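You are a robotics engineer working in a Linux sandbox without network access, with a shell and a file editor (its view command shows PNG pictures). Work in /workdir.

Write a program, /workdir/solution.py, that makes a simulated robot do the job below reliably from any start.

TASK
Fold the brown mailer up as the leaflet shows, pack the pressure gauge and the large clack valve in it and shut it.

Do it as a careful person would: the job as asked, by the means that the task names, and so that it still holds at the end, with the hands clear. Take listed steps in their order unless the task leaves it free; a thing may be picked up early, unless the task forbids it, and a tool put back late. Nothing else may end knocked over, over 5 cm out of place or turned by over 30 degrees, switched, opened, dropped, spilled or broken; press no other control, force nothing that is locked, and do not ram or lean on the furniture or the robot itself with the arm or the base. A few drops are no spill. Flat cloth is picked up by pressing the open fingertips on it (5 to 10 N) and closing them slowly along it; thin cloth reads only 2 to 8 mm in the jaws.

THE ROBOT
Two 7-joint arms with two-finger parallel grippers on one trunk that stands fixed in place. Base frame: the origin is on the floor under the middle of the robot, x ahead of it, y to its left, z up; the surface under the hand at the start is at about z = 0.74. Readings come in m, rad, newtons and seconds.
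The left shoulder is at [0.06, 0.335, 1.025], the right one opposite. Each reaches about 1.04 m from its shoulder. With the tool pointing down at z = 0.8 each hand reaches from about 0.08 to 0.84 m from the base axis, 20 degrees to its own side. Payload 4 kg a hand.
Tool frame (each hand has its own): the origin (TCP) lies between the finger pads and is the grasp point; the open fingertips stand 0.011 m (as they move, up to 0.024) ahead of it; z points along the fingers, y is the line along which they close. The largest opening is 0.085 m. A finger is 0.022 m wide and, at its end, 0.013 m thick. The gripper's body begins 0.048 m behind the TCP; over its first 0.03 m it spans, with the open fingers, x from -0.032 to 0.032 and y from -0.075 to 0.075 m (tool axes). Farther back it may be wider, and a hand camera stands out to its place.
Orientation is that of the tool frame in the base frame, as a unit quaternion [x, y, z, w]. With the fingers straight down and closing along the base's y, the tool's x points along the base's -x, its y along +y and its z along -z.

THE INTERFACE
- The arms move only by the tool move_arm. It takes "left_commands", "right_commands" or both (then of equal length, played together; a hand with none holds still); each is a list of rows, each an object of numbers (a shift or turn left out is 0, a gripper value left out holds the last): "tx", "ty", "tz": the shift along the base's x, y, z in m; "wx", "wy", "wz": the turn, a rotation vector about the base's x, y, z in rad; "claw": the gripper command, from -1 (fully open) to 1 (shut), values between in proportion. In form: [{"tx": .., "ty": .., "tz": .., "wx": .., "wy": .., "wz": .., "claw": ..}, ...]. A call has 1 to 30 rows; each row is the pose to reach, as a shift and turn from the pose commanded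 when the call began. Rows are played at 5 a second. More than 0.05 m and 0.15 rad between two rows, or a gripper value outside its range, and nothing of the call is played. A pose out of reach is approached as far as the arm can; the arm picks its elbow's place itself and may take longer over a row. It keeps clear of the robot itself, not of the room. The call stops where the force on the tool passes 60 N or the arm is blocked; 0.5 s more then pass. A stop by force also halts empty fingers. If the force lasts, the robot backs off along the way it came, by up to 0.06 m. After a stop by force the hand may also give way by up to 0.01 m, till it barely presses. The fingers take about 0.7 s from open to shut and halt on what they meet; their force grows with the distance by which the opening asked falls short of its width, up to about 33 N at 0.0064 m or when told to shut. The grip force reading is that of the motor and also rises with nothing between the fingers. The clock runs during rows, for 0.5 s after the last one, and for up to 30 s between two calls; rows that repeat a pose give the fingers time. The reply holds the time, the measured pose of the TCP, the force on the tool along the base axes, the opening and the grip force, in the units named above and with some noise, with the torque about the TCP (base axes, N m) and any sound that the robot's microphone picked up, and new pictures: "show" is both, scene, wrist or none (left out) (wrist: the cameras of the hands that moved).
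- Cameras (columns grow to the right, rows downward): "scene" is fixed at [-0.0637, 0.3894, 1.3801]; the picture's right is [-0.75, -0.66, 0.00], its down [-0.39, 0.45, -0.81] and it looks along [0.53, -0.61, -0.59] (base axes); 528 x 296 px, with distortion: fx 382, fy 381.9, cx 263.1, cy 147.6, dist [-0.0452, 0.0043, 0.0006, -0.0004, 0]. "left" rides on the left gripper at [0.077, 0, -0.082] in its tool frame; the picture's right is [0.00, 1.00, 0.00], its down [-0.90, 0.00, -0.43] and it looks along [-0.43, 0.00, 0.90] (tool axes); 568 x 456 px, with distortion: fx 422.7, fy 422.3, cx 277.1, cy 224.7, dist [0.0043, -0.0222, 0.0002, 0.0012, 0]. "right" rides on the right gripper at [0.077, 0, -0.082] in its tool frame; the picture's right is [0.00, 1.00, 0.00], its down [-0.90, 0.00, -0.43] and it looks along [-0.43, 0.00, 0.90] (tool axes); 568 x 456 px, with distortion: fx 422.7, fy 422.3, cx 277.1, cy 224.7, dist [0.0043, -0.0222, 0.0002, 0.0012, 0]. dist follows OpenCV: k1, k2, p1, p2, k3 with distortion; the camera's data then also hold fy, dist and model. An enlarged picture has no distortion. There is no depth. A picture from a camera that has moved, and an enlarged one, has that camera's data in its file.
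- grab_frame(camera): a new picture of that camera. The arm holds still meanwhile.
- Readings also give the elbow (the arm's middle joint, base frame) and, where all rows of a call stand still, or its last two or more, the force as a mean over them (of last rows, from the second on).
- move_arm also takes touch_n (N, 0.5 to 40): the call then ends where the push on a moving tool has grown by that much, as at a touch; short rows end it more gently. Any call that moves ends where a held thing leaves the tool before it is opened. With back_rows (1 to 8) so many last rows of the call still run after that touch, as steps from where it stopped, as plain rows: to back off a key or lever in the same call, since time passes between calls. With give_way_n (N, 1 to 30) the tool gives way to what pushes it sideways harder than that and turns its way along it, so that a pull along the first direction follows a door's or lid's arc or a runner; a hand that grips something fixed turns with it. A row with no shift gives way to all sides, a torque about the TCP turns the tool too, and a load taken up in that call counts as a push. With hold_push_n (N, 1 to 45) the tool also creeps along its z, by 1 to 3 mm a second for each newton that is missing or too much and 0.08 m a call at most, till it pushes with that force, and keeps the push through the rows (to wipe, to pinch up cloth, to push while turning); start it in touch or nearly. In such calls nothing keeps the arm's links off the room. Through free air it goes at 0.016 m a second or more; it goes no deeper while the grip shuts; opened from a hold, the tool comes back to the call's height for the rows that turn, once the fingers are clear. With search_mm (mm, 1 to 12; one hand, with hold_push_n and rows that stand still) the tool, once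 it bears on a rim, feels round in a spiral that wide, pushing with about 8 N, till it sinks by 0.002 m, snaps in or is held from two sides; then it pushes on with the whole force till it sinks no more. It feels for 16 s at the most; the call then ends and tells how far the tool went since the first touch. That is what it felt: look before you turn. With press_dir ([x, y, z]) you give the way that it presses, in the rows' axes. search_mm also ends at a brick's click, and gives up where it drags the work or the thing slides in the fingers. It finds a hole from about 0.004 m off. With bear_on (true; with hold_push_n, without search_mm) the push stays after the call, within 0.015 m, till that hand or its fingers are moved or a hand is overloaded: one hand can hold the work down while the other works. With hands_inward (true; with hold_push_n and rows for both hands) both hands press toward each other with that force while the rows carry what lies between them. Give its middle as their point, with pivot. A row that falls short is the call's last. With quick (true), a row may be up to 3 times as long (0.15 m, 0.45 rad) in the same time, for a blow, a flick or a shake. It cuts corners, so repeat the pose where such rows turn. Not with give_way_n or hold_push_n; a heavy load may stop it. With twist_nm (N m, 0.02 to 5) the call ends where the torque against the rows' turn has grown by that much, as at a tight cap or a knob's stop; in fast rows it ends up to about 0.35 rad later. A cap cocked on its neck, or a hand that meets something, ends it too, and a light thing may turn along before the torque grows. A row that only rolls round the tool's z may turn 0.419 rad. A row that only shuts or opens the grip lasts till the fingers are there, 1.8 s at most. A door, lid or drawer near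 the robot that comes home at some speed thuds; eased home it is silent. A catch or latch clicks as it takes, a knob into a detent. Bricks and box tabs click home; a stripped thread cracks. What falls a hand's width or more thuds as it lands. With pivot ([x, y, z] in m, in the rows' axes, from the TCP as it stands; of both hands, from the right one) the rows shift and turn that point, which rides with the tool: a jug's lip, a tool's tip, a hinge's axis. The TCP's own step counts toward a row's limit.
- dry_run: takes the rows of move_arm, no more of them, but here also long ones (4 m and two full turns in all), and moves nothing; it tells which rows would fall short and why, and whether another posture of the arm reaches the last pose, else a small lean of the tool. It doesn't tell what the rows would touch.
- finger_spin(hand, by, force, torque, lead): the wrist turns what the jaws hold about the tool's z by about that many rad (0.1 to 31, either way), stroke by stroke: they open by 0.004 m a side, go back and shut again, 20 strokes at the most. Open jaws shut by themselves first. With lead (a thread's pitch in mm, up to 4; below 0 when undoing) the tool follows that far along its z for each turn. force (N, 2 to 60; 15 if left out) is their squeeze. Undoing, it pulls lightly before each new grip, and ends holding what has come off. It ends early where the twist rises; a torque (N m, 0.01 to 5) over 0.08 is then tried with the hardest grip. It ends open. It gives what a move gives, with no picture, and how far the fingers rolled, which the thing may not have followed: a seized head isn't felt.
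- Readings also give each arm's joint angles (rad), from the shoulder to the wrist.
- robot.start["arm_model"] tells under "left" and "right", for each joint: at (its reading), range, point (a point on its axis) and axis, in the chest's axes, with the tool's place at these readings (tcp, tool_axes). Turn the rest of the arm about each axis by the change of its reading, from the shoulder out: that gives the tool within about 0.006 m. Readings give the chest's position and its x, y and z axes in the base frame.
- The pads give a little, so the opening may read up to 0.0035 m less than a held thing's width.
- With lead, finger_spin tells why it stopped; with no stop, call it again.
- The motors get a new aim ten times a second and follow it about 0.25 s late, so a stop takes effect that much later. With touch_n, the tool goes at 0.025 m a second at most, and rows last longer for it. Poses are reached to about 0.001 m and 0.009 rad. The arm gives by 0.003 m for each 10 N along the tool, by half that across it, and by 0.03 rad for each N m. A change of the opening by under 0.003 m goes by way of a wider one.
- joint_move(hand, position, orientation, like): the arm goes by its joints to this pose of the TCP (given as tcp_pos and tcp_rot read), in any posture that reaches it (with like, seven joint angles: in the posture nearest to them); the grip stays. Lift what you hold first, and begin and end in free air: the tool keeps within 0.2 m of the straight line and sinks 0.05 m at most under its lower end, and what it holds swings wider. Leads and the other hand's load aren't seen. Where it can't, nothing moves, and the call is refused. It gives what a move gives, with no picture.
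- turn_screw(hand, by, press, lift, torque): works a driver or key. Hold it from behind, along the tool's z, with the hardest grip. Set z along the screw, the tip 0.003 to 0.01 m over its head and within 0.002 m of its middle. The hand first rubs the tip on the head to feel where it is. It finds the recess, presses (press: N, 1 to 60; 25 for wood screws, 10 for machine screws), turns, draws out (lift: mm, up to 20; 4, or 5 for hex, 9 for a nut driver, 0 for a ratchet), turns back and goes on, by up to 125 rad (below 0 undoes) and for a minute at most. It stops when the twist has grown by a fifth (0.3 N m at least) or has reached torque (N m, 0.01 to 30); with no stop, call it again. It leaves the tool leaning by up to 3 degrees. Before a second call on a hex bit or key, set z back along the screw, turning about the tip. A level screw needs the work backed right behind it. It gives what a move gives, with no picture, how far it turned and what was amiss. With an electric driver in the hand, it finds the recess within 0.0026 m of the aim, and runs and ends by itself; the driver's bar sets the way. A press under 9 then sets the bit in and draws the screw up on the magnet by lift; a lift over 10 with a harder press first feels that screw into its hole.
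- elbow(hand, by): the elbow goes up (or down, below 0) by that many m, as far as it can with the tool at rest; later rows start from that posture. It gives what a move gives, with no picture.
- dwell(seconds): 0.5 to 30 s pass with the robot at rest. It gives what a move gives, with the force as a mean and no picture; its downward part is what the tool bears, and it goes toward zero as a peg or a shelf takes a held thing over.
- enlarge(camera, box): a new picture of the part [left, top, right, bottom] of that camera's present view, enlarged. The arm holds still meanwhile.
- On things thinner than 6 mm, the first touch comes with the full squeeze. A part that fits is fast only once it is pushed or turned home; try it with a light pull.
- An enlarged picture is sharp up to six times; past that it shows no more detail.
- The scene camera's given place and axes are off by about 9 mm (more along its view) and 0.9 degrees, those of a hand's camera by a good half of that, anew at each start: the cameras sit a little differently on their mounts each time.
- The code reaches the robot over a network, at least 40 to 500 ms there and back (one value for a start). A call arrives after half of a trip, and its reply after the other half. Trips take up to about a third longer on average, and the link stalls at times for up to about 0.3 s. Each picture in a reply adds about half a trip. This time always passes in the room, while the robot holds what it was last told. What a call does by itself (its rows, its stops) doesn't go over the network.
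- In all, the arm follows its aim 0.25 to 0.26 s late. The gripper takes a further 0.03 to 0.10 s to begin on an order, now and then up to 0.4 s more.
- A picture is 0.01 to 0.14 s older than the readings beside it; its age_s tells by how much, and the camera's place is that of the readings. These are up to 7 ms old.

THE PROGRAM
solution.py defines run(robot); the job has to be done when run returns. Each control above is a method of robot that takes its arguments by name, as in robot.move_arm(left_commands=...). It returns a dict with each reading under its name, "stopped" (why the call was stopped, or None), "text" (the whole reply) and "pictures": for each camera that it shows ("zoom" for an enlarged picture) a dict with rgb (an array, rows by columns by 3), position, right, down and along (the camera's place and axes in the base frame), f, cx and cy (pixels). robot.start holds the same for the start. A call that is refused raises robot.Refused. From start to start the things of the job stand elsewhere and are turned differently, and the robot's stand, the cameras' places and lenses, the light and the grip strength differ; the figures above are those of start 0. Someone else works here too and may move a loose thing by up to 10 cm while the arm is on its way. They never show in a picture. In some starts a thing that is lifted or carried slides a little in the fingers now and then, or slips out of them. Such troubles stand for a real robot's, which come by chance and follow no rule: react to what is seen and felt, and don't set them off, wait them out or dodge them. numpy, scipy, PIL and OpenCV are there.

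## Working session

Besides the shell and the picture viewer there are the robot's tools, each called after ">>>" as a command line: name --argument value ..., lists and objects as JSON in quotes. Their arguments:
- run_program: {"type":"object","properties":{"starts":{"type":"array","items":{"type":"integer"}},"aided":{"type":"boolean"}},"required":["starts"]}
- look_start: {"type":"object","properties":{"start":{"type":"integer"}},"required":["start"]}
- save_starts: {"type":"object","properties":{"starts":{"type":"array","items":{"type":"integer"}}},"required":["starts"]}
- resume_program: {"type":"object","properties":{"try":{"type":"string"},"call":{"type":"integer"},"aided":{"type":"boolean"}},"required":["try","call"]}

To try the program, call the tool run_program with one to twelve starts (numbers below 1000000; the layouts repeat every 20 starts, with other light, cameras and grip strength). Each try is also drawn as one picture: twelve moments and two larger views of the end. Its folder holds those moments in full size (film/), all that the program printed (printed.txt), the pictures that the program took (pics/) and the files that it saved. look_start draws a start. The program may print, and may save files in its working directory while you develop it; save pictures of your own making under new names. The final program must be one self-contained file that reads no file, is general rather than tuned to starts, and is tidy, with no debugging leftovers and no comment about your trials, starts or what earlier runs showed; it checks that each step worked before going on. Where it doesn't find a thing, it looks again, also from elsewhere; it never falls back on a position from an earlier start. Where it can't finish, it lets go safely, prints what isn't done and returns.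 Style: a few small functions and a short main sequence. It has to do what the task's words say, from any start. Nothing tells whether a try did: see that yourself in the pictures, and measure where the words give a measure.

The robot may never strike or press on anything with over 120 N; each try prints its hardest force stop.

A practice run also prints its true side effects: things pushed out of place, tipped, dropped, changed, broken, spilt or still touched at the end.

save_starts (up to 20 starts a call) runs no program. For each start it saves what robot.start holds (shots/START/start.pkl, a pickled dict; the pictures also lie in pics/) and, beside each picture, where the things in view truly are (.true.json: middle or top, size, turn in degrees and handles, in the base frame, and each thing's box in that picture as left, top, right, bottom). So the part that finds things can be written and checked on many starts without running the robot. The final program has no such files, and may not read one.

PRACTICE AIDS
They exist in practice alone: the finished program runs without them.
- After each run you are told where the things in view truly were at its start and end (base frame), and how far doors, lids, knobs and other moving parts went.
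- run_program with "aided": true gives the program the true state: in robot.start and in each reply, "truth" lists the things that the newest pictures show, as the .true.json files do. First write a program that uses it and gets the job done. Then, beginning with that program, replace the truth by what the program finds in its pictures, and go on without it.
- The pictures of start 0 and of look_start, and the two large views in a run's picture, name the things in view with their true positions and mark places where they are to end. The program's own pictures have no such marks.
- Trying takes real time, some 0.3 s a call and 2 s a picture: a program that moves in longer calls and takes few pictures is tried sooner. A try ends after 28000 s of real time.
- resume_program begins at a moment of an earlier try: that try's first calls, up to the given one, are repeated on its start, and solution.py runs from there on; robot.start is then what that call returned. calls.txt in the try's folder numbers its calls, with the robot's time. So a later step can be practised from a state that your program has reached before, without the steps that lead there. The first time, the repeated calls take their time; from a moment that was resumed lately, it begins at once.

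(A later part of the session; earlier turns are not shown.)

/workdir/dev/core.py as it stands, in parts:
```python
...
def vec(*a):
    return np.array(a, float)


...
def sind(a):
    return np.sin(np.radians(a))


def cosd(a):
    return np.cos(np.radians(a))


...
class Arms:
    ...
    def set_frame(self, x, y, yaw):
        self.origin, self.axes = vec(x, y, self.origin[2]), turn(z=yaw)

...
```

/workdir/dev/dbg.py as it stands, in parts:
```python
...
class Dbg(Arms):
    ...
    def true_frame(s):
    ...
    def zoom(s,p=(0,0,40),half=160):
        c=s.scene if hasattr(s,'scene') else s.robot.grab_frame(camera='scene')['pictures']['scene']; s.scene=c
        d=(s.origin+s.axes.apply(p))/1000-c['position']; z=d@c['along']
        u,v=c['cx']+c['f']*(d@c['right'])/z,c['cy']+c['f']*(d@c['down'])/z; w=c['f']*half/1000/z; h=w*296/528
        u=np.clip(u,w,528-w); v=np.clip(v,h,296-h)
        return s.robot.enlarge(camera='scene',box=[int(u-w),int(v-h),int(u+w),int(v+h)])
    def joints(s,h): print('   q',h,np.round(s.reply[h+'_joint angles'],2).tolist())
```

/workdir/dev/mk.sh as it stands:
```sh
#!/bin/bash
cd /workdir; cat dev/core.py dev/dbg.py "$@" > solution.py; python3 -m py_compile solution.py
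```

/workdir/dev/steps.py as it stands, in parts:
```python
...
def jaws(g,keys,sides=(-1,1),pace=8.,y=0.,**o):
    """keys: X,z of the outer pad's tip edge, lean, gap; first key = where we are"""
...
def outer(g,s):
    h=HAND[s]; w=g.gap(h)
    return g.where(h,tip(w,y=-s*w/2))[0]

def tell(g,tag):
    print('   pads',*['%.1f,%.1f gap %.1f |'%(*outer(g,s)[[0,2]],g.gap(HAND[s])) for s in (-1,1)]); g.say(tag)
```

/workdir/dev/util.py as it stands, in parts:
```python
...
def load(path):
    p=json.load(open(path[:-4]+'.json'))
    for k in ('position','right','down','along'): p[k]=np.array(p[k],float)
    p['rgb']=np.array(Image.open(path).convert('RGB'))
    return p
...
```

>>> resume_program --try "029_start10" --call 71 --aided true

```text
start 10: the program ran to its end; ended at 166 s after 11 calls; force stops 0; side effects: none; picture: runs/030_start10/film.png
truly, at the start (base frame, m): brown mailer middle [0.492, -0.15, 0.741], turned -96.0 degrees; pressure gauge middle [0.338, 0.173, 0.748], turned 37.0 degrees; brown mailer inside top [0.496, -0.151, 0.743], turned -96.0 degrees; large clack valve middle [0.559, 0.204, 0.749], turned -147.0 degrees; brown mailer back wall middle [0.574, -0.158, 0.741], turned to -0.0 degrees (shut 90.0, open 0.0); whistle bowl middle [0.577, 0.395, 0.799], turned -90.0 degrees; brown mailer right outer wall middle [0.481, -0.264, 0.741], turned to -0.0 degrees (shut 90.0, open 0.0); brown mailer right back ear middle [0.562, -0.26, 0.741], turned to 0.0 degrees (shut 90.0, open 0.0); whistle disc middle [0.509, 0.393, 0.758], turned -90.0 degrees; brown mailer front wall middle [0.411, -0.142, 0.741], turned to 0.0 degrees (shut 90.0, open 0.0); brown mailer right wall top middle [0.478, -0.298, 0.741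], turned to -0.0 degrees (shut 90.0, open 0.0); brown mailer right front ear middle [0.402, -0.244, 0.741], turned to -0.0 degrees (shut 90.0, open 0.0); brown mailer right inner wall middle [0.474, -0.33, 0.741], turned to -0.0 degrees (shut 90.0, open 0.0); brown mailer left inner wall middle [0.51, 0.03, 0.741], turned to -0.0 degrees (shut 90.0, open 0.0); brown mailer lid middle [0.654, -0.166, 0.741], turned to -0.0 degrees (shut 90.0, open 0.0); brown mailer right lid wing middle [0.645, -0.26, 0.741], turned to 0.0 degrees (shut 90.0, open 0.0)
truly, at the end (base frame, m): brown mailer middle [0.395, -0.11, 0.742], turned -87.0 degrees; brown mailer inside top [0.399, -0.11, 0.743], turned -87.0 degrees; large clack valve middle [0.559, 0.204, 0.749], turned -147.0 degrees; brown mailer left inner wall middle [0.386, 0.07, 0.748], turned to 9.9 degrees (shut 90.0, open 0.0); brown mailer right inner wall middle [0.403, -0.29, 0.747], turned to 10.4 degrees (shut 90.0, open 0.0); brown mailer left wall top middle [0.388, 0.038, 0.742], turned to 2.3 degrees (shut 90.0, open 0.0); brown mailer right wall top middle [0.401, -0.258, 0.742], turned to -0.1 degrees (shut 90.0, open 0.0); brown mailer left outer wall middle [0.389, 0.004, 0.741], turned to -0.0 degrees (shut 90.0, open 0.0); brown mailer right outer wall middle [0.4, -0.224, 0.742], turned to 0.0 degrees (shut 90.0, open 0.0); brown mailer left front ear middle [0.346, -0.025, 0.777], turned to 72.4 degrees (shut 90.0, open 0.0); brown mailer right front ear middle [0.354, -0.199, 0.777], turned to 72.8 degrees (shut 90.0, open 0.0); brown mailer left back ear middle [0.438, -0.021, 0.777], turned to 72.8 degrees (shut 90.0, open 0.0); brown mailer right back ear middle [0.445, -0.195, 0.777], turned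 to 72.3 degrees (shut 90.0, open 0.0); brown mailer left lid wing middle [0.495, -0.011, 0.839], turned to 0.5 degrees (shut 90.0, open 0.0); brown mailer right lid wing middle [0.504, -0.199, 0.839], turned to 0.1 degrees (shut 90.0, open 0.0); brown mailer front wall middle [0.33, -0.113, 0.769], turned to 64.4 degrees (shut 90.0, open 0.0)
truly, parts that move: brown mailer back wall turns from 90 (shut) to 0 (open) degrees: -0 at the start, -0 to 83.7 on the way, 60.8 at the end; brown mailer right outer wall turns from 90 (shut) to 0 (open) degrees: -0 at the start, -0.2 to 0.1 on the way, 0 at the end; brown mailer right back ear turns from 90 (shut) to 0 (open) degrees: 0 at the start, 0 to 72.4 on the way, 72.3 at the end; brown mailer front wall turns from 90 (shut) to 0 (open) degrees: 0 at the start, 0 to 83 on the way, 64.4 at the end; brown mailer right wall top turns from 90 (shut) to 0 (open) degrees: -0 at the start, -0.1 to 14.9 on the way, -0.1 at the end; brown mailer right front ear turns from 90 (shut) to 0 (open) degrees: -0 at the start, -0 to 72.9 on the way, 72.8 at the end; brown mailer right inner wall turns from 90 (shut) to 0 (open) degrees: -0 at the start, -0 to 29.4 on the way, 10.4 at the end; brown mailer left inner wall turns from 90 (shut) to 0 (open) degrees: -0 at the start, -0 to 28.4 on the way, 9.9 at the end
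   frame 394.4 -110.1 -87.5 n7
   frame 394.4 -110.3 -87.5 n7
   pads -213.3,0.1 gap 85.1 | 212.1,0.4 gap 85.4 |
#0 beside t158 c5 l -170,0,-10.2 f -1.7,1.0,2.4 r 169,-0,-9.8 f 0.8,-0.0,0.4 | B=61 F=64 lbe=73 lfe=72 rbe=72 rfe=73 box -0,-0,-0/0/0
   pads -212.9,0.1 gap 85.1 | 211.9,0.4 gap 85.4 |
#1 edge t159 c6 l -170,-0,-10.5 f -9.7,0.3,2.0 r 169,-0,-10.2 f 9.7,0.1,0.2 | B=61 F=64 lbe=73 lfe=72 rbe=72 rfe=73 box -0,-0,1/0/0
   pads -208.5,23.6 gap 85.8 | 207.9,24.5 gap 85.6 |
#2 lift 22 t161 c7 l -165,-0,13.3 f -7.0,-0.6,2.2 r 164,0,14.3 f 6.3,-0.4,0.6 | B=61 F=64 lbe=73 lfe=72 li=11 lt=11 rbe=72 rfe=73 ri=11 box -0,-0,-0/0/0
   pads -195.3,44.6 gap 85.8 | 195.6,44.4 gap 85.6 |
#3 lift 45 t163 c8 l -151,1,34.7 f -6.1,0.2,3.6 r 152,0,34.4 f 5.4,-0.5,2.5 | B=61 F=64 lbe=73 lfe=72 li=28 lt=16 rbe=72 rfe=73 ri=29 box -0,1,-0/0/0
   pads -216.2,3.5 gap 85.2 | 216.6,3.6 gap 85.2 |
#4 released t166 c9 l -173,-0,-6.3 f 1.0,-0.7,-0.5 r 173,-0,-6.0 f 0.1,0.1,-0.8 | B=61 F=64 lbe=73 lfe=72 li=10 lt=2 rbe=72 rfe=73 ri=10 box -0,1,1/0/0
```

```bash
cd /workdir && cat > dev/f7.py <<'E'
def run(robot):
    g=Dbg(robot); g.true_frame()
    jaws(g,[(216,4,4,85),(210,3,4,85)])
    IN=dict(hold_push_n=4.,hands_inward=True)
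    jaws(g,[(210,3,4,85)]*5,**IN); tell(g,'edge')
    X=np.mean([s*outer(g,s)[0] for s in (-1,1)])
    jaws(g,[(X,3,4,85)]+[(X+62*(cosd(a)-cosd(12)),62*(sind(a)-sind(12))*0.7+3,4,85) for a in np.linspace(12,50,9)[1:]],**IN); tell(g,'50')
    X=np.mean([s*outer(g,s)[0] for s in (-1,1)])
    jaws(g,[(X,28,4,85),(152,30,0,85)]); tell(g,'up')
    jaws(g,[(152,30,0,85),(152,30,0,0),(152,30,0,0),(152,30,0,0)]); tell(g,'pinch')
    g.zoom()
    for a0,a1 in ((0,20),(20,50),(50,80)):
        jaws(g,[(152+60.5*(cosd(a)-1),30+60.5*sind(a),0,0) for a in np.linspace(a0,a1,7)]); tell(g,'link %d'%a1)
    g.zoom()
E
dev/mk.sh dev/steps.py dev/f7.py; tail -4 runs/030_start10/calls.txt
```

```text
79 163.3 s move_arm
80 163.4 s grab_frame
81 163.7 s enlarge
82 166.2 s move_arm
```

>>> resume_program --try "030_start10" --call 82 --aided true

```text
start 10: the program ran to its end; ended at 182 s after 11 calls; force stops 0; side effects: mailer right inner is still touched; mailer left inner is still touched; picture: runs/031_start10/film.png
truly, at the start (base frame, m): brown mailer middle [0.492, -0.15, 0.741], turned -96.0 degrees; pressure gauge middle [0.338, 0.173, 0.748], turned 37.0 degrees; brown mailer inside top [0.496, -0.151, 0.743], turned -96.0 degrees; large clack valve middle [0.559, 0.204, 0.749], turned -147.0 degrees; brown mailer back wall middle [0.574, -0.158, 0.741], turned to -0.0 degrees (shut 90.0, open 0.0); whistle bowl middle [0.577, 0.395, 0.799], turned -90.0 degrees; brown mailer right outer wall middle [0.481, -0.264, 0.741], turned to -0.0 degrees (shut 90.0, open 0.0); brown mailer right back ear middle [0.562, -0.26, 0.741], turned to 0.0 degrees (shut 90.0, open 0.0); whistle disc middle [0.509, 0.393, 0.758], turned -90.0 degrees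; brown mailer front wall middle [0.411, -0.142, 0.741], turned to 0.0 degrees (shut 90.0, open 0.0); brown mailer right wall top middle [0.478, -0.298, 0.741], turned to -0.0 degrees (shut 90.0, open 0.0); brown mailer right front ear middle [0.402, -0.244, 0.741], turned to -0.0 degrees (shut 90.0, open 0.0); brown mailer right inner wall middle [0.474, -0.33, 0.741], turned to -0.0 degrees (shut 90.0, open 0.0); brown mailer left inner wall middle [0.51, 0.03, 0.741], turned to -0.0 degrees (shut 90.0, open 0.0); brown mailer lid middle [0.654, -0.166, 0.741], turned to -0.0 degrees (shut 90.0, open 0.0); brown mailer right lid wing middle [0.645, -0.26, 0.741], turned to 0.0 degrees (shut 90.0, open 0.0)
truly, at the end (base frame, m): brown mailer middle [0.396, -0.117, 0.744], turned -87.0 degrees; pressure gauge middle [0.338, 0.173, 0.748], turned 37.0 degrees; brown mailer inside top [0.4, -0.117, 0.745], turned -87.0 degrees; large clack valve middle [0.559, 0.204, 0.749], turned -147.0 degrees; brown mailer right inner wall middle [0.4, -0.207, 0.839], turned to 8.0 degrees (shut 90.0, open 0.0); brown mailer right wall top middle [0.4, -0.207, 0.806], turned to -2.5 degrees (shut 90.0, open 0.0); brown mailer left outer wall middle [0.392, -0.025, 0.775], turned to 71.1 degrees (shut 90.0, open 0.0); brown mailer right outer wall middle [0.4, -0.203, 0.773], turned to 85.6 degrees (shut 90.0, open 0.0); brown mailer left front ear middle [0.346, -0.036, 0.782], turned to 79.1 degrees (shut 90.0, open 0.0); brown mailer right front ear middle [0.354, -0.201, 0.778], turned to 87.1 degrees (shut 90.0, open 0.0); brown mailer right back ear middle [0.447, -0.197, 0.779], turned to 86.9 degrees (shut 90.0, open 0.0); brown mailer left back ear middle [0.44, -0.031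, 0.782], turned to 78.2 degrees (shut 90.0, open 0.0); brown mailer right lid wing middle [0.509, -0.209, 0.837], turned to 0.1 degrees (shut 90.0, open 0.0); brown mailer left lid wing middle [0.5, -0.02, 0.841], turned to 0.5 degrees (shut 90.0, open 0.0); brown mailer front wall middle [0.33, -0.121, 0.771], turned to 61.9 degrees (shut 90.0, open 0.0); brown mailer back wall middle [0.463, -0.115, 0.77], turned to 58.7 degrees (shut 90.0, open 0.0)
truly, parts that move: brown mailer back wall turns from 90 (shut) to 0 (open) degrees: -0 at the start, -0 to 58.7 on the way, 58.7 at the end; brown mailer right outer wall turns from 90 (shut) to 0 (open) degrees: -0 at the start, -0.2 to 85.6 on the way, 85.6 at the end; brown mailer right back ear turns from 90 (shut) to 0 (open) degrees: 0 at the start, 0 to 86.9 on the way, 86.9 at the end; brown mailer front wall turns from 90 (shut) to 0 (open) degrees: 0 at the start, 0 to 64.4 on the way, 61.9 at the end; brown mailer right wall top turns from 90 (shut) to 0 (open) degrees: -0 at the start, -2.5 to 15 on the way, -2.5 at the end; brown mailer right front ear turns from 90 (shut) to 0 (open) degrees: -0 at the start, -0 to 87.1 on the way, 87.1 at the end; brown mailer right inner wall turns from 90 (shut) to 0 (open) degrees: -0 at the start, -0 to 76.1 on the way, 8 at the end; brown mailer left inner wall turns from 90 (shut) to 0 (open) degrees: -0 at the start, -0 to 74.1 on the way, 17.1 at the end
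   frame 394.9 -109.9 -87.3 n6
   pads -211.7,3.3 gap 85.1 | 210.6,3.6 gap 85.1 |
#0 edge t169 c2 l -168,1,-7.0 f -4.6,0.8,1.1 r 167,-0,-6.7 f 4.7,-0.9,0.6 | F=64 lbe=73 lfe=72 li=10 rbe=72 rfe=73 ri=10 box -1,0,-0/-1/0
   pads -201.2,27.9 gap 85.4 | 201.7,28.9 gap 85.5 |
#1 50 t171 c3 l -158,-0,17.7 f -5.9,0.3,2.8 r 158,0,18.6 f 6.4,-0.4,3.2 | F=64 lbe=73 lfe=72 li=26 rbe=72 rfe=73 ri=26 rt=9 box 0,-1,-0/0/0
   pads -150.7,28.6 gap 84.9 | 149.8,29.3 gap 85.1 |
#2 up t173 c4 l -108,-0,16.0 f -3.1,0.9,0.6 r 107,-1,16.5 f 2.9,-0.1,0.7 | F=64 lbe=72 lfe=72 li=71 lo=6 rbe=72 rfe=72 ri=75 ro=7 rt=13 box 0,0,-0/-1/0
   pads -151.1,29.0 gap 2.7 | 151.9,29.3 gap 3.2 |
#3 pinch t176 c5 l -150,0,29.0 f -5.9,0.4,0.4 r 150,-1,29.3 f 5.9,-0.6,0.6 | F=64 lbe=72 lfe=72 li=74 lo=6 rbe=72 rfe=72 ri=76 ro=7 rt=8 box 0,0,1/-1/0
   pads -145.6,49.1 gap 2.7 | 146.3,49.2 gap 3.2 |
#4 link 20 t178 c6 l -144,0,49.1 f -2.6,-0.1,-0.9 r 145,-1,49.2 f 2.4,0.5,1.1 | F=64 lbe=72 lfe=72 li=58 lo=24 lt=8 rbe=72 rfe=72 ri=60 ro=25 rt=6 box 0,0,1/-1/0
   pads -126.7,76.0 gap 3.3 | 127.7,75.4 gap 3.2 |
#5 link 50 t180 c7 l -125,0,76.0 f -2.1,-0.3,0.5 r 126,0,75.4 f 1.8,0.2,1.6 | F=64 lbe=72 lfe=72 li=38 lo=46 lt=4 rbe=72 rfe=72 ri=35 ro=56 box 3,1,3/0/2
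   pads -98.0,89.5 gap 3.3 | 99.3,88.5 gap 3.2 |
#6 link 80 t182 c8 l -96,-0,89.5 f -2.0,0.5,0.3 r 98,-0,88.5 f 2.1,0.6,0.1 | F=64 lbe=78 lfe=79 li=17 lo=71 rbe=87 rfe=87 ri=8 ro=86 rt=-2 box 7,1,3/0/1
```

```bash
cd /workdir && cat > dev/f8.py <<'E'
def vee(B,A):
    """key from the inner contact B and outer contact A"""
    d=vec(*A)-vec(*B)
    return (A[0],A[1],np.degrees(np.arctan2(-d[1],d[0])),np.hypot(*d))
def run(robot):
    g=Dbg(robot); g.set_frame(394.9,-109.9,-87.3)
    jaws(g,[(152+60.5*(cosd(a)-1),30+60.5*sind(a),0,0) for a in np.linspace(80,50,5)]); tell(g,'back')
    jaws(g,[(130,76,0,0),(153,82,0,46),(153,82,0,46),(175,135,5,46)]); tell(g,'open')
    jaws(g,[(175,135,5,46),(230,135,24,46),(230,62,24,46)],pace=20); tell(g,'outside')
    off=vec(46*cosd(24),-46*sind(24))
    K=lambda B:(*(vec(*B)+off),24,46)
    C=lambda phi,r=38:(80.5+r*cosd(phi),63.5+r*sind(phi))
    path=[(230,62,24,46),K((130,85)),K((95,95)),K(C(110)),K(C(130)),K(C(150)),vee(C(165),(86,55)),vee(C(180),(86,48)),vee(C(200),(86,38))]
    for i in range(len(path)-1):
        jaws(g,path[i:i+2]+path[i+1:i+2]); tell(g,'k%d'%i)
    g.zoom()
E
dev/mk.sh dev/steps.py dev/f8.py; tail -4 runs/031_start10/calls.txt
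```

```text
90 178.3 s move_arm
91 180.1 s move_arm
92 182.0 s move_arm
93 182.2 s enlarge
```

>>> resume_program --try "031_start10" --call 92 --aided true

```text
start 10: the program ran to its end; ended at 204 s after 13 calls; force stops 0; side effects: mailer right side is still touched; mailer right inner is still touched; mailer left inner is still touched; picture: runs/032_start10/film.png
truly, at the start (base frame, m): brown mailer middle [0.492, -0.15, 0.741], turned -96.0 degrees; pressure gauge middle [0.338, 0.173, 0.748], turned 37.0 degrees; brown mailer inside top [0.496, -0.151, 0.743], turned -96.0 degrees; large clack valve middle [0.559, 0.204, 0.749], turned -147.0 degrees; brown mailer back wall middle [0.574, -0.158, 0.741], turned to -0.0 degrees (shut 90.0, open 0.0); whistle bowl middle [0.577, 0.395, 0.799], turned -90.0 degrees; brown mailer right outer wall middle [0.481, -0.264, 0.741], turned to -0.0 degrees (shut 90.0, open 0.0); brown mailer right back ear middle [0.562, -0.26, 0.741], turned to 0.0 degrees (shut 90.0, open 0.0); whistle disc middle [0.509, 0.393, 0.758], turned -90.0 degrees; brown mailer front wall middle [0.411, -0.142, 0.741], turned to 0.0 degrees (shut 90.0, open 0.0); brown mailer right wall top middle [0.478, -0.298, 0.741], turned to -0.0 degrees (shut 90.0, open 0.0); brown mailer right front ear middle [0.402, -0.244, 0.741], turned to -0.0 degrees (shut 90.0, open 0.0); brown mailer right inner wall middle [0.474, -0.33, 0.741], turned to -0.0 degrees (shut 90.0, open 0.0); brown mailer left inner wall middle [0.51, 0.03, 0.741], turned to -0.0 degrees (shut 90.0, open 0.0); brown mailer lid middle [0.654, -0.166, 0.741], turned to -0.0 degrees (shut 90.0, open 0.0); brown mailer right lid wing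 middle [0.645, -0.26, 0.741], turned to 0.0 degrees (shut 90.0, open 0.0)
truly, at the end (base frame, m): brown mailer middle [0.398, -0.114, 0.741], turned -88.0 degrees; pressure gauge middle [0.338, 0.173, 0.748], turned 37.0 degrees; large clack valve middle [0.559, 0.204, 0.749], turned -147.0 degrees; brown mailer left inner wall middle [0.395, -0.045, 0.803], turned to 99.8 degrees (shut 90.0, open 0.0); brown mailer right wall top middle [0.401, -0.191, 0.806], turned to 11.0 degrees (shut 90.0, open 0.0); brown mailer right inner wall middle [0.4, -0.163, 0.796], turned to 98.9 degrees (shut 90.0, open 0.0); brown mailer left wall top middle [0.393, -0.015, 0.804], turned to 12.3 degrees (shut 90.0, open 0.0); brown mailer right outer wall middle [0.401, -0.195, 0.772], turned to 95.1 degrees (shut 90.0, open 0.0); brown mailer left outer wall middle [0.394, -0.023, 0.771], turned to 75.3 degrees (shut 90.0, open 0.0); brown mailer right front ear middle [0.355, -0.192, 0.778], turned to 100.5 degrees (shut 90.0, open 0.0); brown mailer right back ear middle [0.448, -0.188, 0.778], turned to 99.7 degrees (shut 90.0, open 0.0); brown mailer left front ear middle [0.348, -0.033, 0.778], turned to 81.4 degrees (shut 90.0, open 0.0); brown mailer left back ear middle [0.442, -0.04, 0.777], turned to 110.1 degrees (shut 90.0, open 0.0); brown mailer front wall middle [0.332, -0.117, 0.768], turned to 61.8 degrees (shut 90.0, open 0.0); brown mailer back wall middle [0.465, -0.111, 0.768], turned to 59.4 degrees (shut 90.0, open 0.0); brown mailer left lid wing middle [0.501, -0.015, 0.837], turned to 0.4 degrees (shut 90.0, open 0.0)
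truly, parts that move: brown mailer back wall turns from 90 (shut) to 0 (open) degrees: -0 at the start, -0 to 59.4 on the way, 59.4 at the end; brown mailer right outer wall turns from 90 (shut) to 0 (open) degrees: -0 at the start, -0 to 95.2 on the way, 95.1 at the end; brown mailer right back ear turns from 90 (shut) to 0 (open) degrees: 0 at the start, 0 to 99.7 on the way, 99.7 at the end; brown mailer front wall turns from 90 (shut) to 0 (open) degrees: 0 at the start, 0 to 64.4 on the way, 61.8 at the end; brown mailer right wall top turns from 90 (shut) to 0 (open) degrees: -0 at the start, -2.6 to 13.2 on the way, 11 at the end; brown mailer right front ear turns from 90 (shut) to 0 (open) degrees: -0 at the start, -0 to 100.6 on the way, 100.5 at the end; brown mailer right inner wall turns from 90 (shut) to 0 (open) degrees: -0 at the start, -0 to 98.9 on the way, 98.9 at the end; brown mailer left inner wall turns from 90 (shut) to 0 (open) degrees: -0 at the start, -0 to 101.1 on the way, 99.8 at the end
   pads -129.9,76.6 gap 2.7 | 130.1,76.1 gap 3.1 |
#0 back t183 c1 l -129,0,76.6 f 1.2,-0.1,-0.1 r 129,0,76.1 f 1.1,0.6,0.5 | F=62 lbe=73 lfe=73 li=44 lo=41 lt=3 rbe=72 rfe=73 ri=37 ro=55 box 4,1,6/0/3
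   pads -175.0,135.4 gap 45.9 | 175.0,135.1 gap 45.8 |
#1 open t188 c2 l -152,0,133.6 f -0.7,0.4,-0.2 r 152,1,133.4 f -0.1,-0.6,0.6 | F=62 lbe=73 lfe=72 li=45 lo=31 lt=3 rbe=72 rfe=73 ri=36 ro=41 box 3,1,-0/-1/0
   pads -230.3,62.4 gap 45.9 | 229.3,61.3 gap 45.8 |
#2 outside t190 c3 l -208,1,68.3 f 0.2,-0.2,0.0 r 207,0,67.2 f 0.9,0.5,-0.5 | F=62 lbe=73 lfe=72 li=45 lo=31 lt=3 rbe=72 rfe=73 ri=36 ro=41 box 3,1,-0/-1/0
   pads -172.8,66.4 gap 45.9 | 171.3,65.7 gap 45.8 |
#3 k0 t193 c4 l -150,0,72.3 f -0.4,-0.7,-0.4 r 149,0,71.6 f -0.3,-1.1,-0.2 | F=62 lbe=73 lfe=72 li=58 lo=41 lt=6 rbe=72 rfe=73 ri=42 ro=57 rt=2 box 4,1,-0/0/0
   pads -137.3,76.1 gap 45.9 | 136.7,75.9 gap 45.8 |
#4 k1 t195 c5 l -115,1,82.0 f -0.8,-0.3,0.5 r 114,0,81.8 f 0.7,-0.7,0.0 | F=62 lbe=73 lfe=72 li=65 lo=57 lt=7 rbe=80 rfe=81 ri=46 ro=74 rt=3 box 3,2,-0/0/0
   pads -109.7,80.2 gap 45.9 | 109.4,79.6 gap 45.8 |
#5 k2 t196 c6 l -87,1,86.1 f -0.3,0.8,-0.1 r 87,1,85.5 f 1.2,-0.8,0.5 | F=62 lbe=74 lfe=75 li=70 lo=64 lt=8 rbe=84 rfe=84 ri=56 ro=81 rt=5 box 4,2,-0/-1/0
   pads -99.1,74.3 gap 46.5 | 97.2,73.6 gap 45.8 |
#6 k3 t198 c7 l -76,0,80.2 f -0.4,0.8,1.7 r 75,1,79.5 f 1.1,0.2,0.1 | F=62 lbe=73 lfe=73 li=84 lo=46 lt=11 rbe=86 rfe=86 ri=63 ro=84 rt=6 box 4,3,-0/0/0
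   pads -91.4,66.2 gap 46.5 | 89.3,64.2 gap 46.3 |
#7 k4 t199 c8 l -69,0,72.0 f -2.3,-0.3,5.0 r 67,1,70.1 f -0.0,1.3,2.0 | F=62 lbe=74 lfe=72 li=101 lo=48 lt=13 rbe=90 rfe=90 ri=68 ro=90 rt=7 box 4,3,-0/0/0
   pads -88.7,56.8 gap 49.9 | 85.4,54.7 gap 45.7 |
#8 k5 t201 c9 l -64,0,62.6 f -2.4,-0.5,3.5 r 63,0,60.4 f 0.8,-0.5,1.2 | B=57 F=62 lbe=95 lfe=75 li=100 lo=64 lt=13 rbe=98 rfe=99 ri=74 ro=95 rt=9 box 5,3,-0/0/0
   pads -87.8,51.5 gap 50.7 | 86.3,47.8 gap 46.6 |
#9 k6 t202 c10 l -62,1,55.8 f -0.7,-2.5,5.8 r 63,1,52.0 f 0.9,-0.2,2.4 | B=58 F=62 lbe=101 lfe=77 li=100 lo=68 lt=13 rbe=97 rfe=98 ri=86 ro=94 rt=11 box 5,3,-0/0/0
   pads -82.4,47.6 gap 52.8 | 85.8,38.3 gap 46.6 |
#10 k7 t204 c11 l -56,1,51.2 f 5.2,-2.6,15.5 r 62,1,41.5 f 0.5,-0.5,0.5 | B=59 F=62 lbe=110 lfe=81 li=100 lo=75 lt=12 rbe=100 rfe=101 ri=99 ro=95 rt=11 box 4,3,-0/-1/0
```

```bash
cd /workdir && cat >> dev/steps.py <<'E'

def vee(B,A):
    """key from the inner contact B and outer contact A"""
    d=vec(*A)-vec(*B)
    return (A[0],A[1],np.degrees(np.arctan2(-d[1],d[0])),np.hypot(*d))
E
cat > dev/f8.py <<'E'
def run(robot):
    g=Dbg(robot); g.set_frame(394.9,-109.9,-87.3)
    jaws(g,[(152+60.5*(cosd(a)-1),30+60.5*sind(a),0,0) for a in (50,58,66,58,50)]); tell(g,'back')
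    jaws(g,[(130,76,0,0),(160,82,0,60),(160,82,0,60),(185,130,5,60)],pace=15); tell(g,'open')
    jaws(g,[(185,130,5,60),(240,110,30,60),(225,22,48,60)],pace=20); tell(g,'outside'); g.joints('left'); g.joints('right')
    C=lambda phi,r=40:(80.5+r*cosd(phi),63.5+r*sind(phi))
    path=[(225,22,48,60),(150,24,48,60),(115,32,48,60),(86,44,48,60),vee(C(165),(86,44)),vee(C(180),(86,42)),vee(C(200),(86,36))]
    for i in range(len(path)-1):
        jaws(g,path[i:i+2]+path[i+1:i+2]); tell(g,'k%d'%i)
    g.zoom()
E
dev/mk.sh dev/steps.py dev/f8.py
```

```text
(no output)
```

>>> resume_program --try "031_start10" --call 91 --aided true

```text
start 10: the program ran to its end; ended at 201 s after 11 calls; force stops 0; side effects: mailer right side is still touched; mailer right inner is still touched; mailer left inner is still touched; picture: runs/033_start10/film.png
truly, at the start (base frame, m): brown mailer middle [0.492, -0.15, 0.741], turned -96.0 degrees; pressure gauge middle [0.338, 0.173, 0.748], turned 37.0 degrees; brown mailer inside top [0.496, -0.151, 0.743], turned -96.0 degrees; large clack valve middle [0.559, 0.204, 0.749], turned -147.0 degrees; brown mailer back wall middle [0.574, -0.158, 0.741], turned to -0.0 degrees (shut 90.0, open 0.0); whistle bowl middle [0.577, 0.395, 0.799], turned -90.0 degrees; brown mailer right outer wall middle [0.481, -0.264, 0.741], turned to -0.0 degrees (shut 90.0, open 0.0); brown mailer right back ear middle [0.562, -0.26, 0.741], turned to 0.0 degrees (shut 90.0, open 0.0); whistle disc middle [0.509, 0.393, 0.758], turned -90.0 degrees; brown mailer front wall middle [0.411, -0.142, 0.741], turned to 0.0 degrees (shut 90.0, open 0.0); brown mailer right wall top middle [0.478, -0.298, 0.741], turned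 to -0.0 degrees (shut 90.0, open 0.0); brown mailer right front ear middle [0.402, -0.244, 0.741], turned to -0.0 degrees (shut 90.0, open 0.0); brown mailer right inner wall middle [0.474, -0.33, 0.741], turned to -0.0 degrees (shut 90.0, open 0.0); brown mailer left inner wall middle [0.51, 0.03, 0.741], turned to -0.0 degrees (shut 90.0, open 0.0); brown mailer lid middle [0.654, -0.166, 0.741], turned to -0.0 degrees (shut 90.0, open 0.0); brown mailer right lid wing middle [0.645, -0.26, 0.741], turned to 0.0 degrees (shut 90.0, open 0.0)
truly, at the end (base frame, m): brown mailer middle [0.386, -0.111, 0.741], turned -88.0 degrees; brown mailer inside top [0.39, -0.111, 0.743], turned -88.0 degrees; large clack valve middle [0.559, 0.204, 0.749], turned -147.0 degrees; brown mailer left wall top middle [0.382, -0.025, 0.806], turned to 12.2 degrees (shut 90.0, open 0.0); brown mailer right wall top middle [0.39, -0.194, 0.806], turned to 10.3 degrees (shut 90.0, open 0.0); brown mailer left inner wall middle [0.384, -0.053, 0.796], turned to 105.7 degrees (shut 90.0, open 0.0); brown mailer right inner wall middle [0.388, -0.167, 0.796], turned to 106.7 degrees (shut 90.0, open 0.0); brown mailer right outer wall middle [0.39, -0.194, 0.772], turned to 89.7 degrees (shut 90.0, open 0.0); brown mailer left outer wall middle [0.382, -0.026, 0.772], turned to 87.4 degrees (shut 90.0, open 0.0); brown mailer right back ear middle [0.437, -0.189, 0.778], turned to 89.3 degrees (shut 90.0, open 0.0); brown mailer left back ear middle [0.43, -0.028, 0.778], turned to 87.9 degrees (shut 90.0, open 0.0); brown mailer left front ear middle [0.337, -0.032, 0.778], turned to 88.0 degrees (shut 90.0, open 0.0); brown mailer right front ear middle [0.344, -0.193, 0.778], turned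 to 89.4 degrees (shut 90.0, open 0.0); brown mailer back wall middle [0.454, -0.108, 0.768], turned to 58.1 degrees (shut 90.0, open 0.0); brown mailer front wall middle [0.32, -0.114, 0.768], turned to 61.2 degrees (shut 90.0, open 0.0); brown mailer left lid wing middle [0.492, -0.012, 0.836], turned to 0.4 degrees (shut 90.0, open 0.0)
truly, parts that move: brown mailer back wall turns from 90 (shut) to 0 (open) degrees: -0 at the start, -0 to 60.4 on the way, 58.1 at the end; brown mailer right outer wall turns from 90 (shut) to 0 (open) degrees: -0 at the start, -0 to 89.7 on the way, 89.7 at the end; brown mailer right back ear turns from 90 (shut) to 0 (open) degrees: 0 at the start, 0 to 89.3 on the way, 89.3 at the end; brown mailer front wall turns from 90 (shut) to 0 (open) degrees: 0 at the start, 0 to 64.4 on the way, 61.2 at the end; brown mailer right wall top turns from 90 (shut) to 0 (open) degrees: -0 at the start, -0.2 to 13.2 on the way, 10.3 at the end; brown mailer right front ear turns from 90 (shut) to 0 (open) degrees: -0 at the start, -0 to 89.4 on the way, 89.4 at the end; brown mailer right inner wall turns from 90 (shut) to 0 (open) degrees: -0 at the start, -0 to 106.7 on the way, 106.7 at the end; brown mailer left inner wall turns from 90 (shut) to 0 (open) degrees: -0 at the start, -0 to 105.7 on the way, 105.7 at the end
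   pads -130.3,76.4 gap 2.7 | 130.0,76.4 gap 3.1 |
#0 back t182 c1 l -129,0,76.4 f 0.4,0.3,0.0 r 128,0,76.4 f 1.9,0.6,0.5 | F=64 lbe=72 lfe=72 li=41 lo=45 lt=3 rbe=72 rfe=73 ri=41 ro=50 box 1,1,6/0/1
   pads -185.1,130.7 gap 60.3 | 184.3,130.3 gap 60.2 |
#1 open t186 c2 l -155,-0,126.8 f -0.5,0.3,-0.1 r 154,0,126.5 f 0.2,-1.0,0.5 | F=64 lbe=72 lfe=72 li=45 lo=25 lt=4 rbe=72 rfe=73 ri=46 ro=28 box 2,-10,-0/0/0
   TEXT the right upper arm leant on something, up to 5 N
   pads -224.4,22.0 gap 60.3 | 224.2,21.3 gap 60.2 |
#2 outside t189 c3 l -199,-0,40.1 f 0.1,-0.4,0.1 r 199,1,39.4 f 0.8,0.7,-0.5 | B=60 F=64 lbe=72 lfe=72 li=45 lo=25 lt=4 rbe=72 rfe=73 ri=46 ro=28 box 2,-10,-0/0/0
   q left [-0.68, 1.14, -0.97, 2.28, 0.13, 0.04, 3.08]
   q right [-1.3, 1.54, -1.42, 1.92, 0.79, 1.04, 2.85]
   TEXT the right upper arm leant on something, up to 5 N
   pads -150.2,24.8 gap 60.3 | 149.8,24.1 gap 60.2 |
#3 k0 t192 c4 l -125,0,42.9 f -1.1,-0.8,0.6 r 125,0,42.2 f 0.6,-0.6,1.0 | B=60 F=64 lbe=72 lfe=72 li=84 lo=45 lt=11 rbe=72 rfe=73 ri=86 ro=50 rt=8 box 2,-9,-0/0/0
   pads -115.1,32.1 gap 60.3 | 114.5,32.8 gap 60.2 |
#4 k1 t194 c5 l -90,0,50.2 f -0.9,-0.1,1.5 r 90,-0,50.9 f 1.2,-0.4,0.9 | B=59 F=64 lbe=74 lfe=75 li=84 lo=65 lt=11 rbe=78 rfe=79 ri=83 ro=71 rt=8 box 2,-9,-0/0/0
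   pads -86.4,44.3 gap 60.6 | 86.4,43.1 gap 60.6 |
#5 k2 t196 c6 l -61,1,62.5 f -1.8,0.7,-0.2 r 61,0,61.3 f 1.7,0.2,-0.2 | B=58 F=64 lbe=88 lfe=88 li=64 lo=87 lt=7 rbe=89 rfe=89 ri=66 ro=88 rt=4 box 1,-9,2/-1/0
   pads -86.1,45.1 gap 55.7 | 85.5,44.0 gap 56.1 |
#6 k3 t198 c7 l -60,0,56.1 f -0.6,-0.5,1.4 r 59,1,55.0 f -0.1,0.4,0.5 | B=58 F=64 lbe=89 lfe=89 li=75 lo=89 lt=9 rbe=89 rfe=89 ri=79 ro=89 rt=7 box -0,-9,-0/0/0
   pads -86.4,42.4 gap 53.9 | 85.5,42.5 gap 53.2 |
#7 k4 t199 c8 l -60,0,49.2 f -0.9,0.4,1.4 r 59,1,49.3 f -0.3,-0.1,1.7 | B=58 F=64 lbe=89 lfe=89 li=87 lo=89 lt=11 rbe=89 rfe=89 ri=89 ro=89 rt=9 box -0,-9,-0/0/0
   pads -86.2,36.8 gap 45.8 | 85.4,35.8 gap 45.8 |
#8 k5 t201 c9 l -63,1,40.3 f 0.2,-0.7,1.1 r 62,0,39.3 f 1.9,0.0,1.2 | B=58 F=61 lbe=88 lfe=88 li=106 lo=87 lt=12 rbe=89 rfe=89 ri=107 ro=90 rt=10 box 1,-9,-0/-1/0
```

```bash
cd /workdir && ls runs/033_start10/film runs/033_start10/pics; python3 -c "
from PIL import Image
import glob
fs=sorted(glob.glob('runs/033_start10/film/*'))
a=Image.open(fs[-1]).convert('RGB')
b=Image.open(sorted(glob.glob('runs/033_start10/pics/*zoom.png'))[-1]).convert('RGB')
S=Image.new('RGB',(a.width+b.width,max(a.height,b.height))); S.paste(a,(0,0)); S.paste(b,(a.width,0)); S.save('my/a.png')
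import pickle
s=pickle.load(open('shots/10/start.pkl','rb')); print(s['arm_model']['right']); print(s['text'][:1500])"
```

```text
runs/033_start10/film:
00_164s.png
01_164s.png
02_173s.png
03_173s.png
04_182s.png
05_182s.png
06_192s.png
07_192s.png
08_201s.png
09_201s.png
10_201s.png
11_201s.png

runs/033_start10/pics:
136_scene.json
136_scene.png
137_zoom.json
137_zoom.png
{'at': [-0.2351, 0.55344, -0.89291, 1.41459, 0.4304, 1.37549, 2.47505], 'range': [[-3.05433, 3.05433], [-2.19911, 2.19911], [-3.05433, 3.05433], [0.03491, 2.53073], [-3.05433, 3.05433], [-2.04204, 2.04204], [-3.05433, 3.05433]], 'point': [[0.06, -0.33, -0.1284], [0.0587, -0.3352, 0.0], [0.1648, -0.3672, 0.179], [0.2691, -0.3881, 0.3606], [0.4267, -0.2568, 0.3229], [0.5083, -0.1924, 0.3024], [0.5083, -0.1922, 0.135]], 'axis': [[0.0, 0.0, 1.0], [0.233, 0.9725, 0.0], [-0.5111, 0.1224, -0.8508], [-0.4983, 0.7643, 0.4093], [-0.7713, -0.6064, 0.1933], [-0.618, 0.7861, -0.0001], [-0.0006, -0.0004, 1.0]], 'slides': [False, False, False, False, False, False, False], 'tcp': [0.5084, -0.1922, -0.0071], 'tool_axes': [[-1.0, 0.0003, -0.0006], [0.0003, 1.0, 0.0004], [0.0006, 0.0004, -1.0]]}
time: 0.0
left_tcp_pos: [0.4968, 0.2212, 0.9883]
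left_tcp_rot: [0.0, 1.0, 0.0, 0.0]
left_ft_force: [0.2, 0.0, 0.3]
left_wrist_torque: [-0.02, -0.03, -0.01]
left_finger_gap: 0.0851
left_gripper_force: 0.0
left_joint angles: [-0.461, 0.709, -1.264, 1.541, 0.681, 1.395, 2.288]
left_elbow: [0.2969, 0.4588, 1.3451]
right_tcp_pos: [0.5085, -0.1921, 1.0177]
right_tcp_rot: [0.0, 1.0, 0.0, 0.0]
right_ft_force: [0.0, 0.4, -0.2]
right_wrist_torque: [-0.04, -0.02, 0.03]
right_finger_gap: 0.0851
right_gripper_force: 0.1
right_joint angles: [-0.236, 0.553, -0.894, 1.415, 0.431, 1.375, 2.475]
right_elbow: [0.2707, -0.3911, 1.3838]
chest position: [0.0001, 0.0002, 1.0248]
chest axes: [[1.0, 0.0, 0.0], [0.0, 1.0, 0.0], [0.0, 0.0, 1.0]]
```

View /workdir/runs/033_start10/film.png

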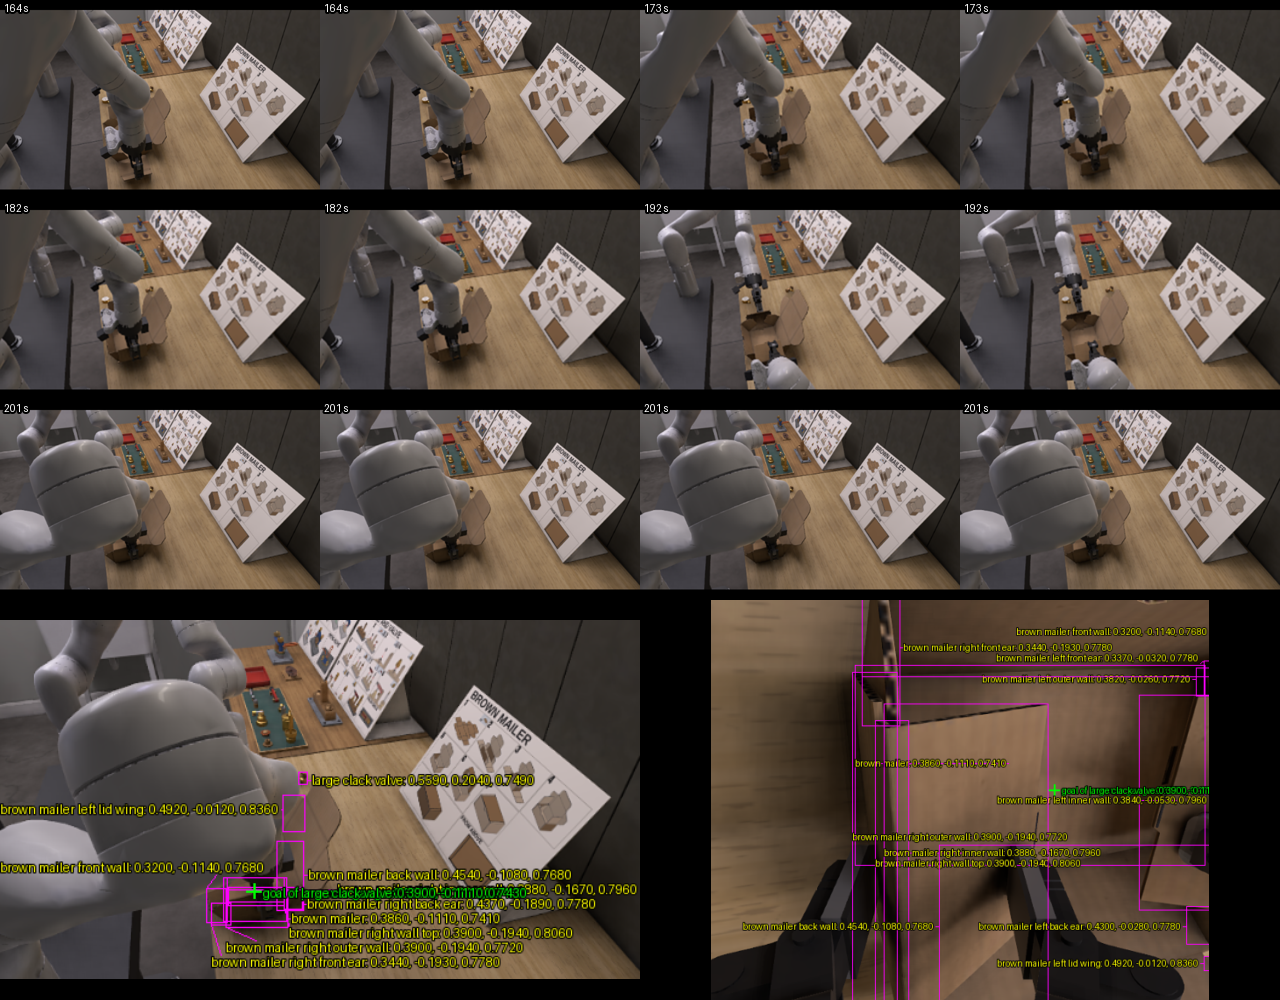

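```bash
cd /workdir && cat > dev/f9.py <<'E'
def run(robot):
    g=Dbg(robot); g.true_frame()
    print(np.round(g.reply['left_elbow'],2),np.round(g.reply['right_elbow'],2))
    C=lambda phi,r=40:(80.5+r*cosd(phi),65+r*sind(phi))
    path=[vee(C(202),(86,36)),vee(C(225),(86,30)),vee(C(245),(86,25)),(86,22,0,16),(86,22,0,12),(86,22,0,8),(86,22,0,0)]
    for s in (-1,1):
        for i in range(len(path)-1):
            jaws(g,path[i:i+2]+path[i+1:i+2]*2,sides=(s,),y=9.); tell(g,'k%d'%i)
        g.zoom()
        jaws(g,[(86,22,0,0),(98,22,0,30),(98,22,0,30),(98,22,0,30)],sides=(s,),y=9.); tell(g,'open')
        if s<0: jaws(g,[(98,22,0,30),(86,36,12,35)],sides=(s,),y=9.); tell(g,'back')
    jaws(g,[(98,36,6,30),(98,100,6,30),(160,130,6,30)],pace=20); tell(g,'away'); g.zoom()
E
dev/mk.sh dev/steps.py dev/f9.py; tail -4 runs/033_start10/calls.txt
```

```text
99 198.9 s move_arm
100 200.7 s move_arm
101 200.9 s grab_frame
102 201.2 s enlarge
```

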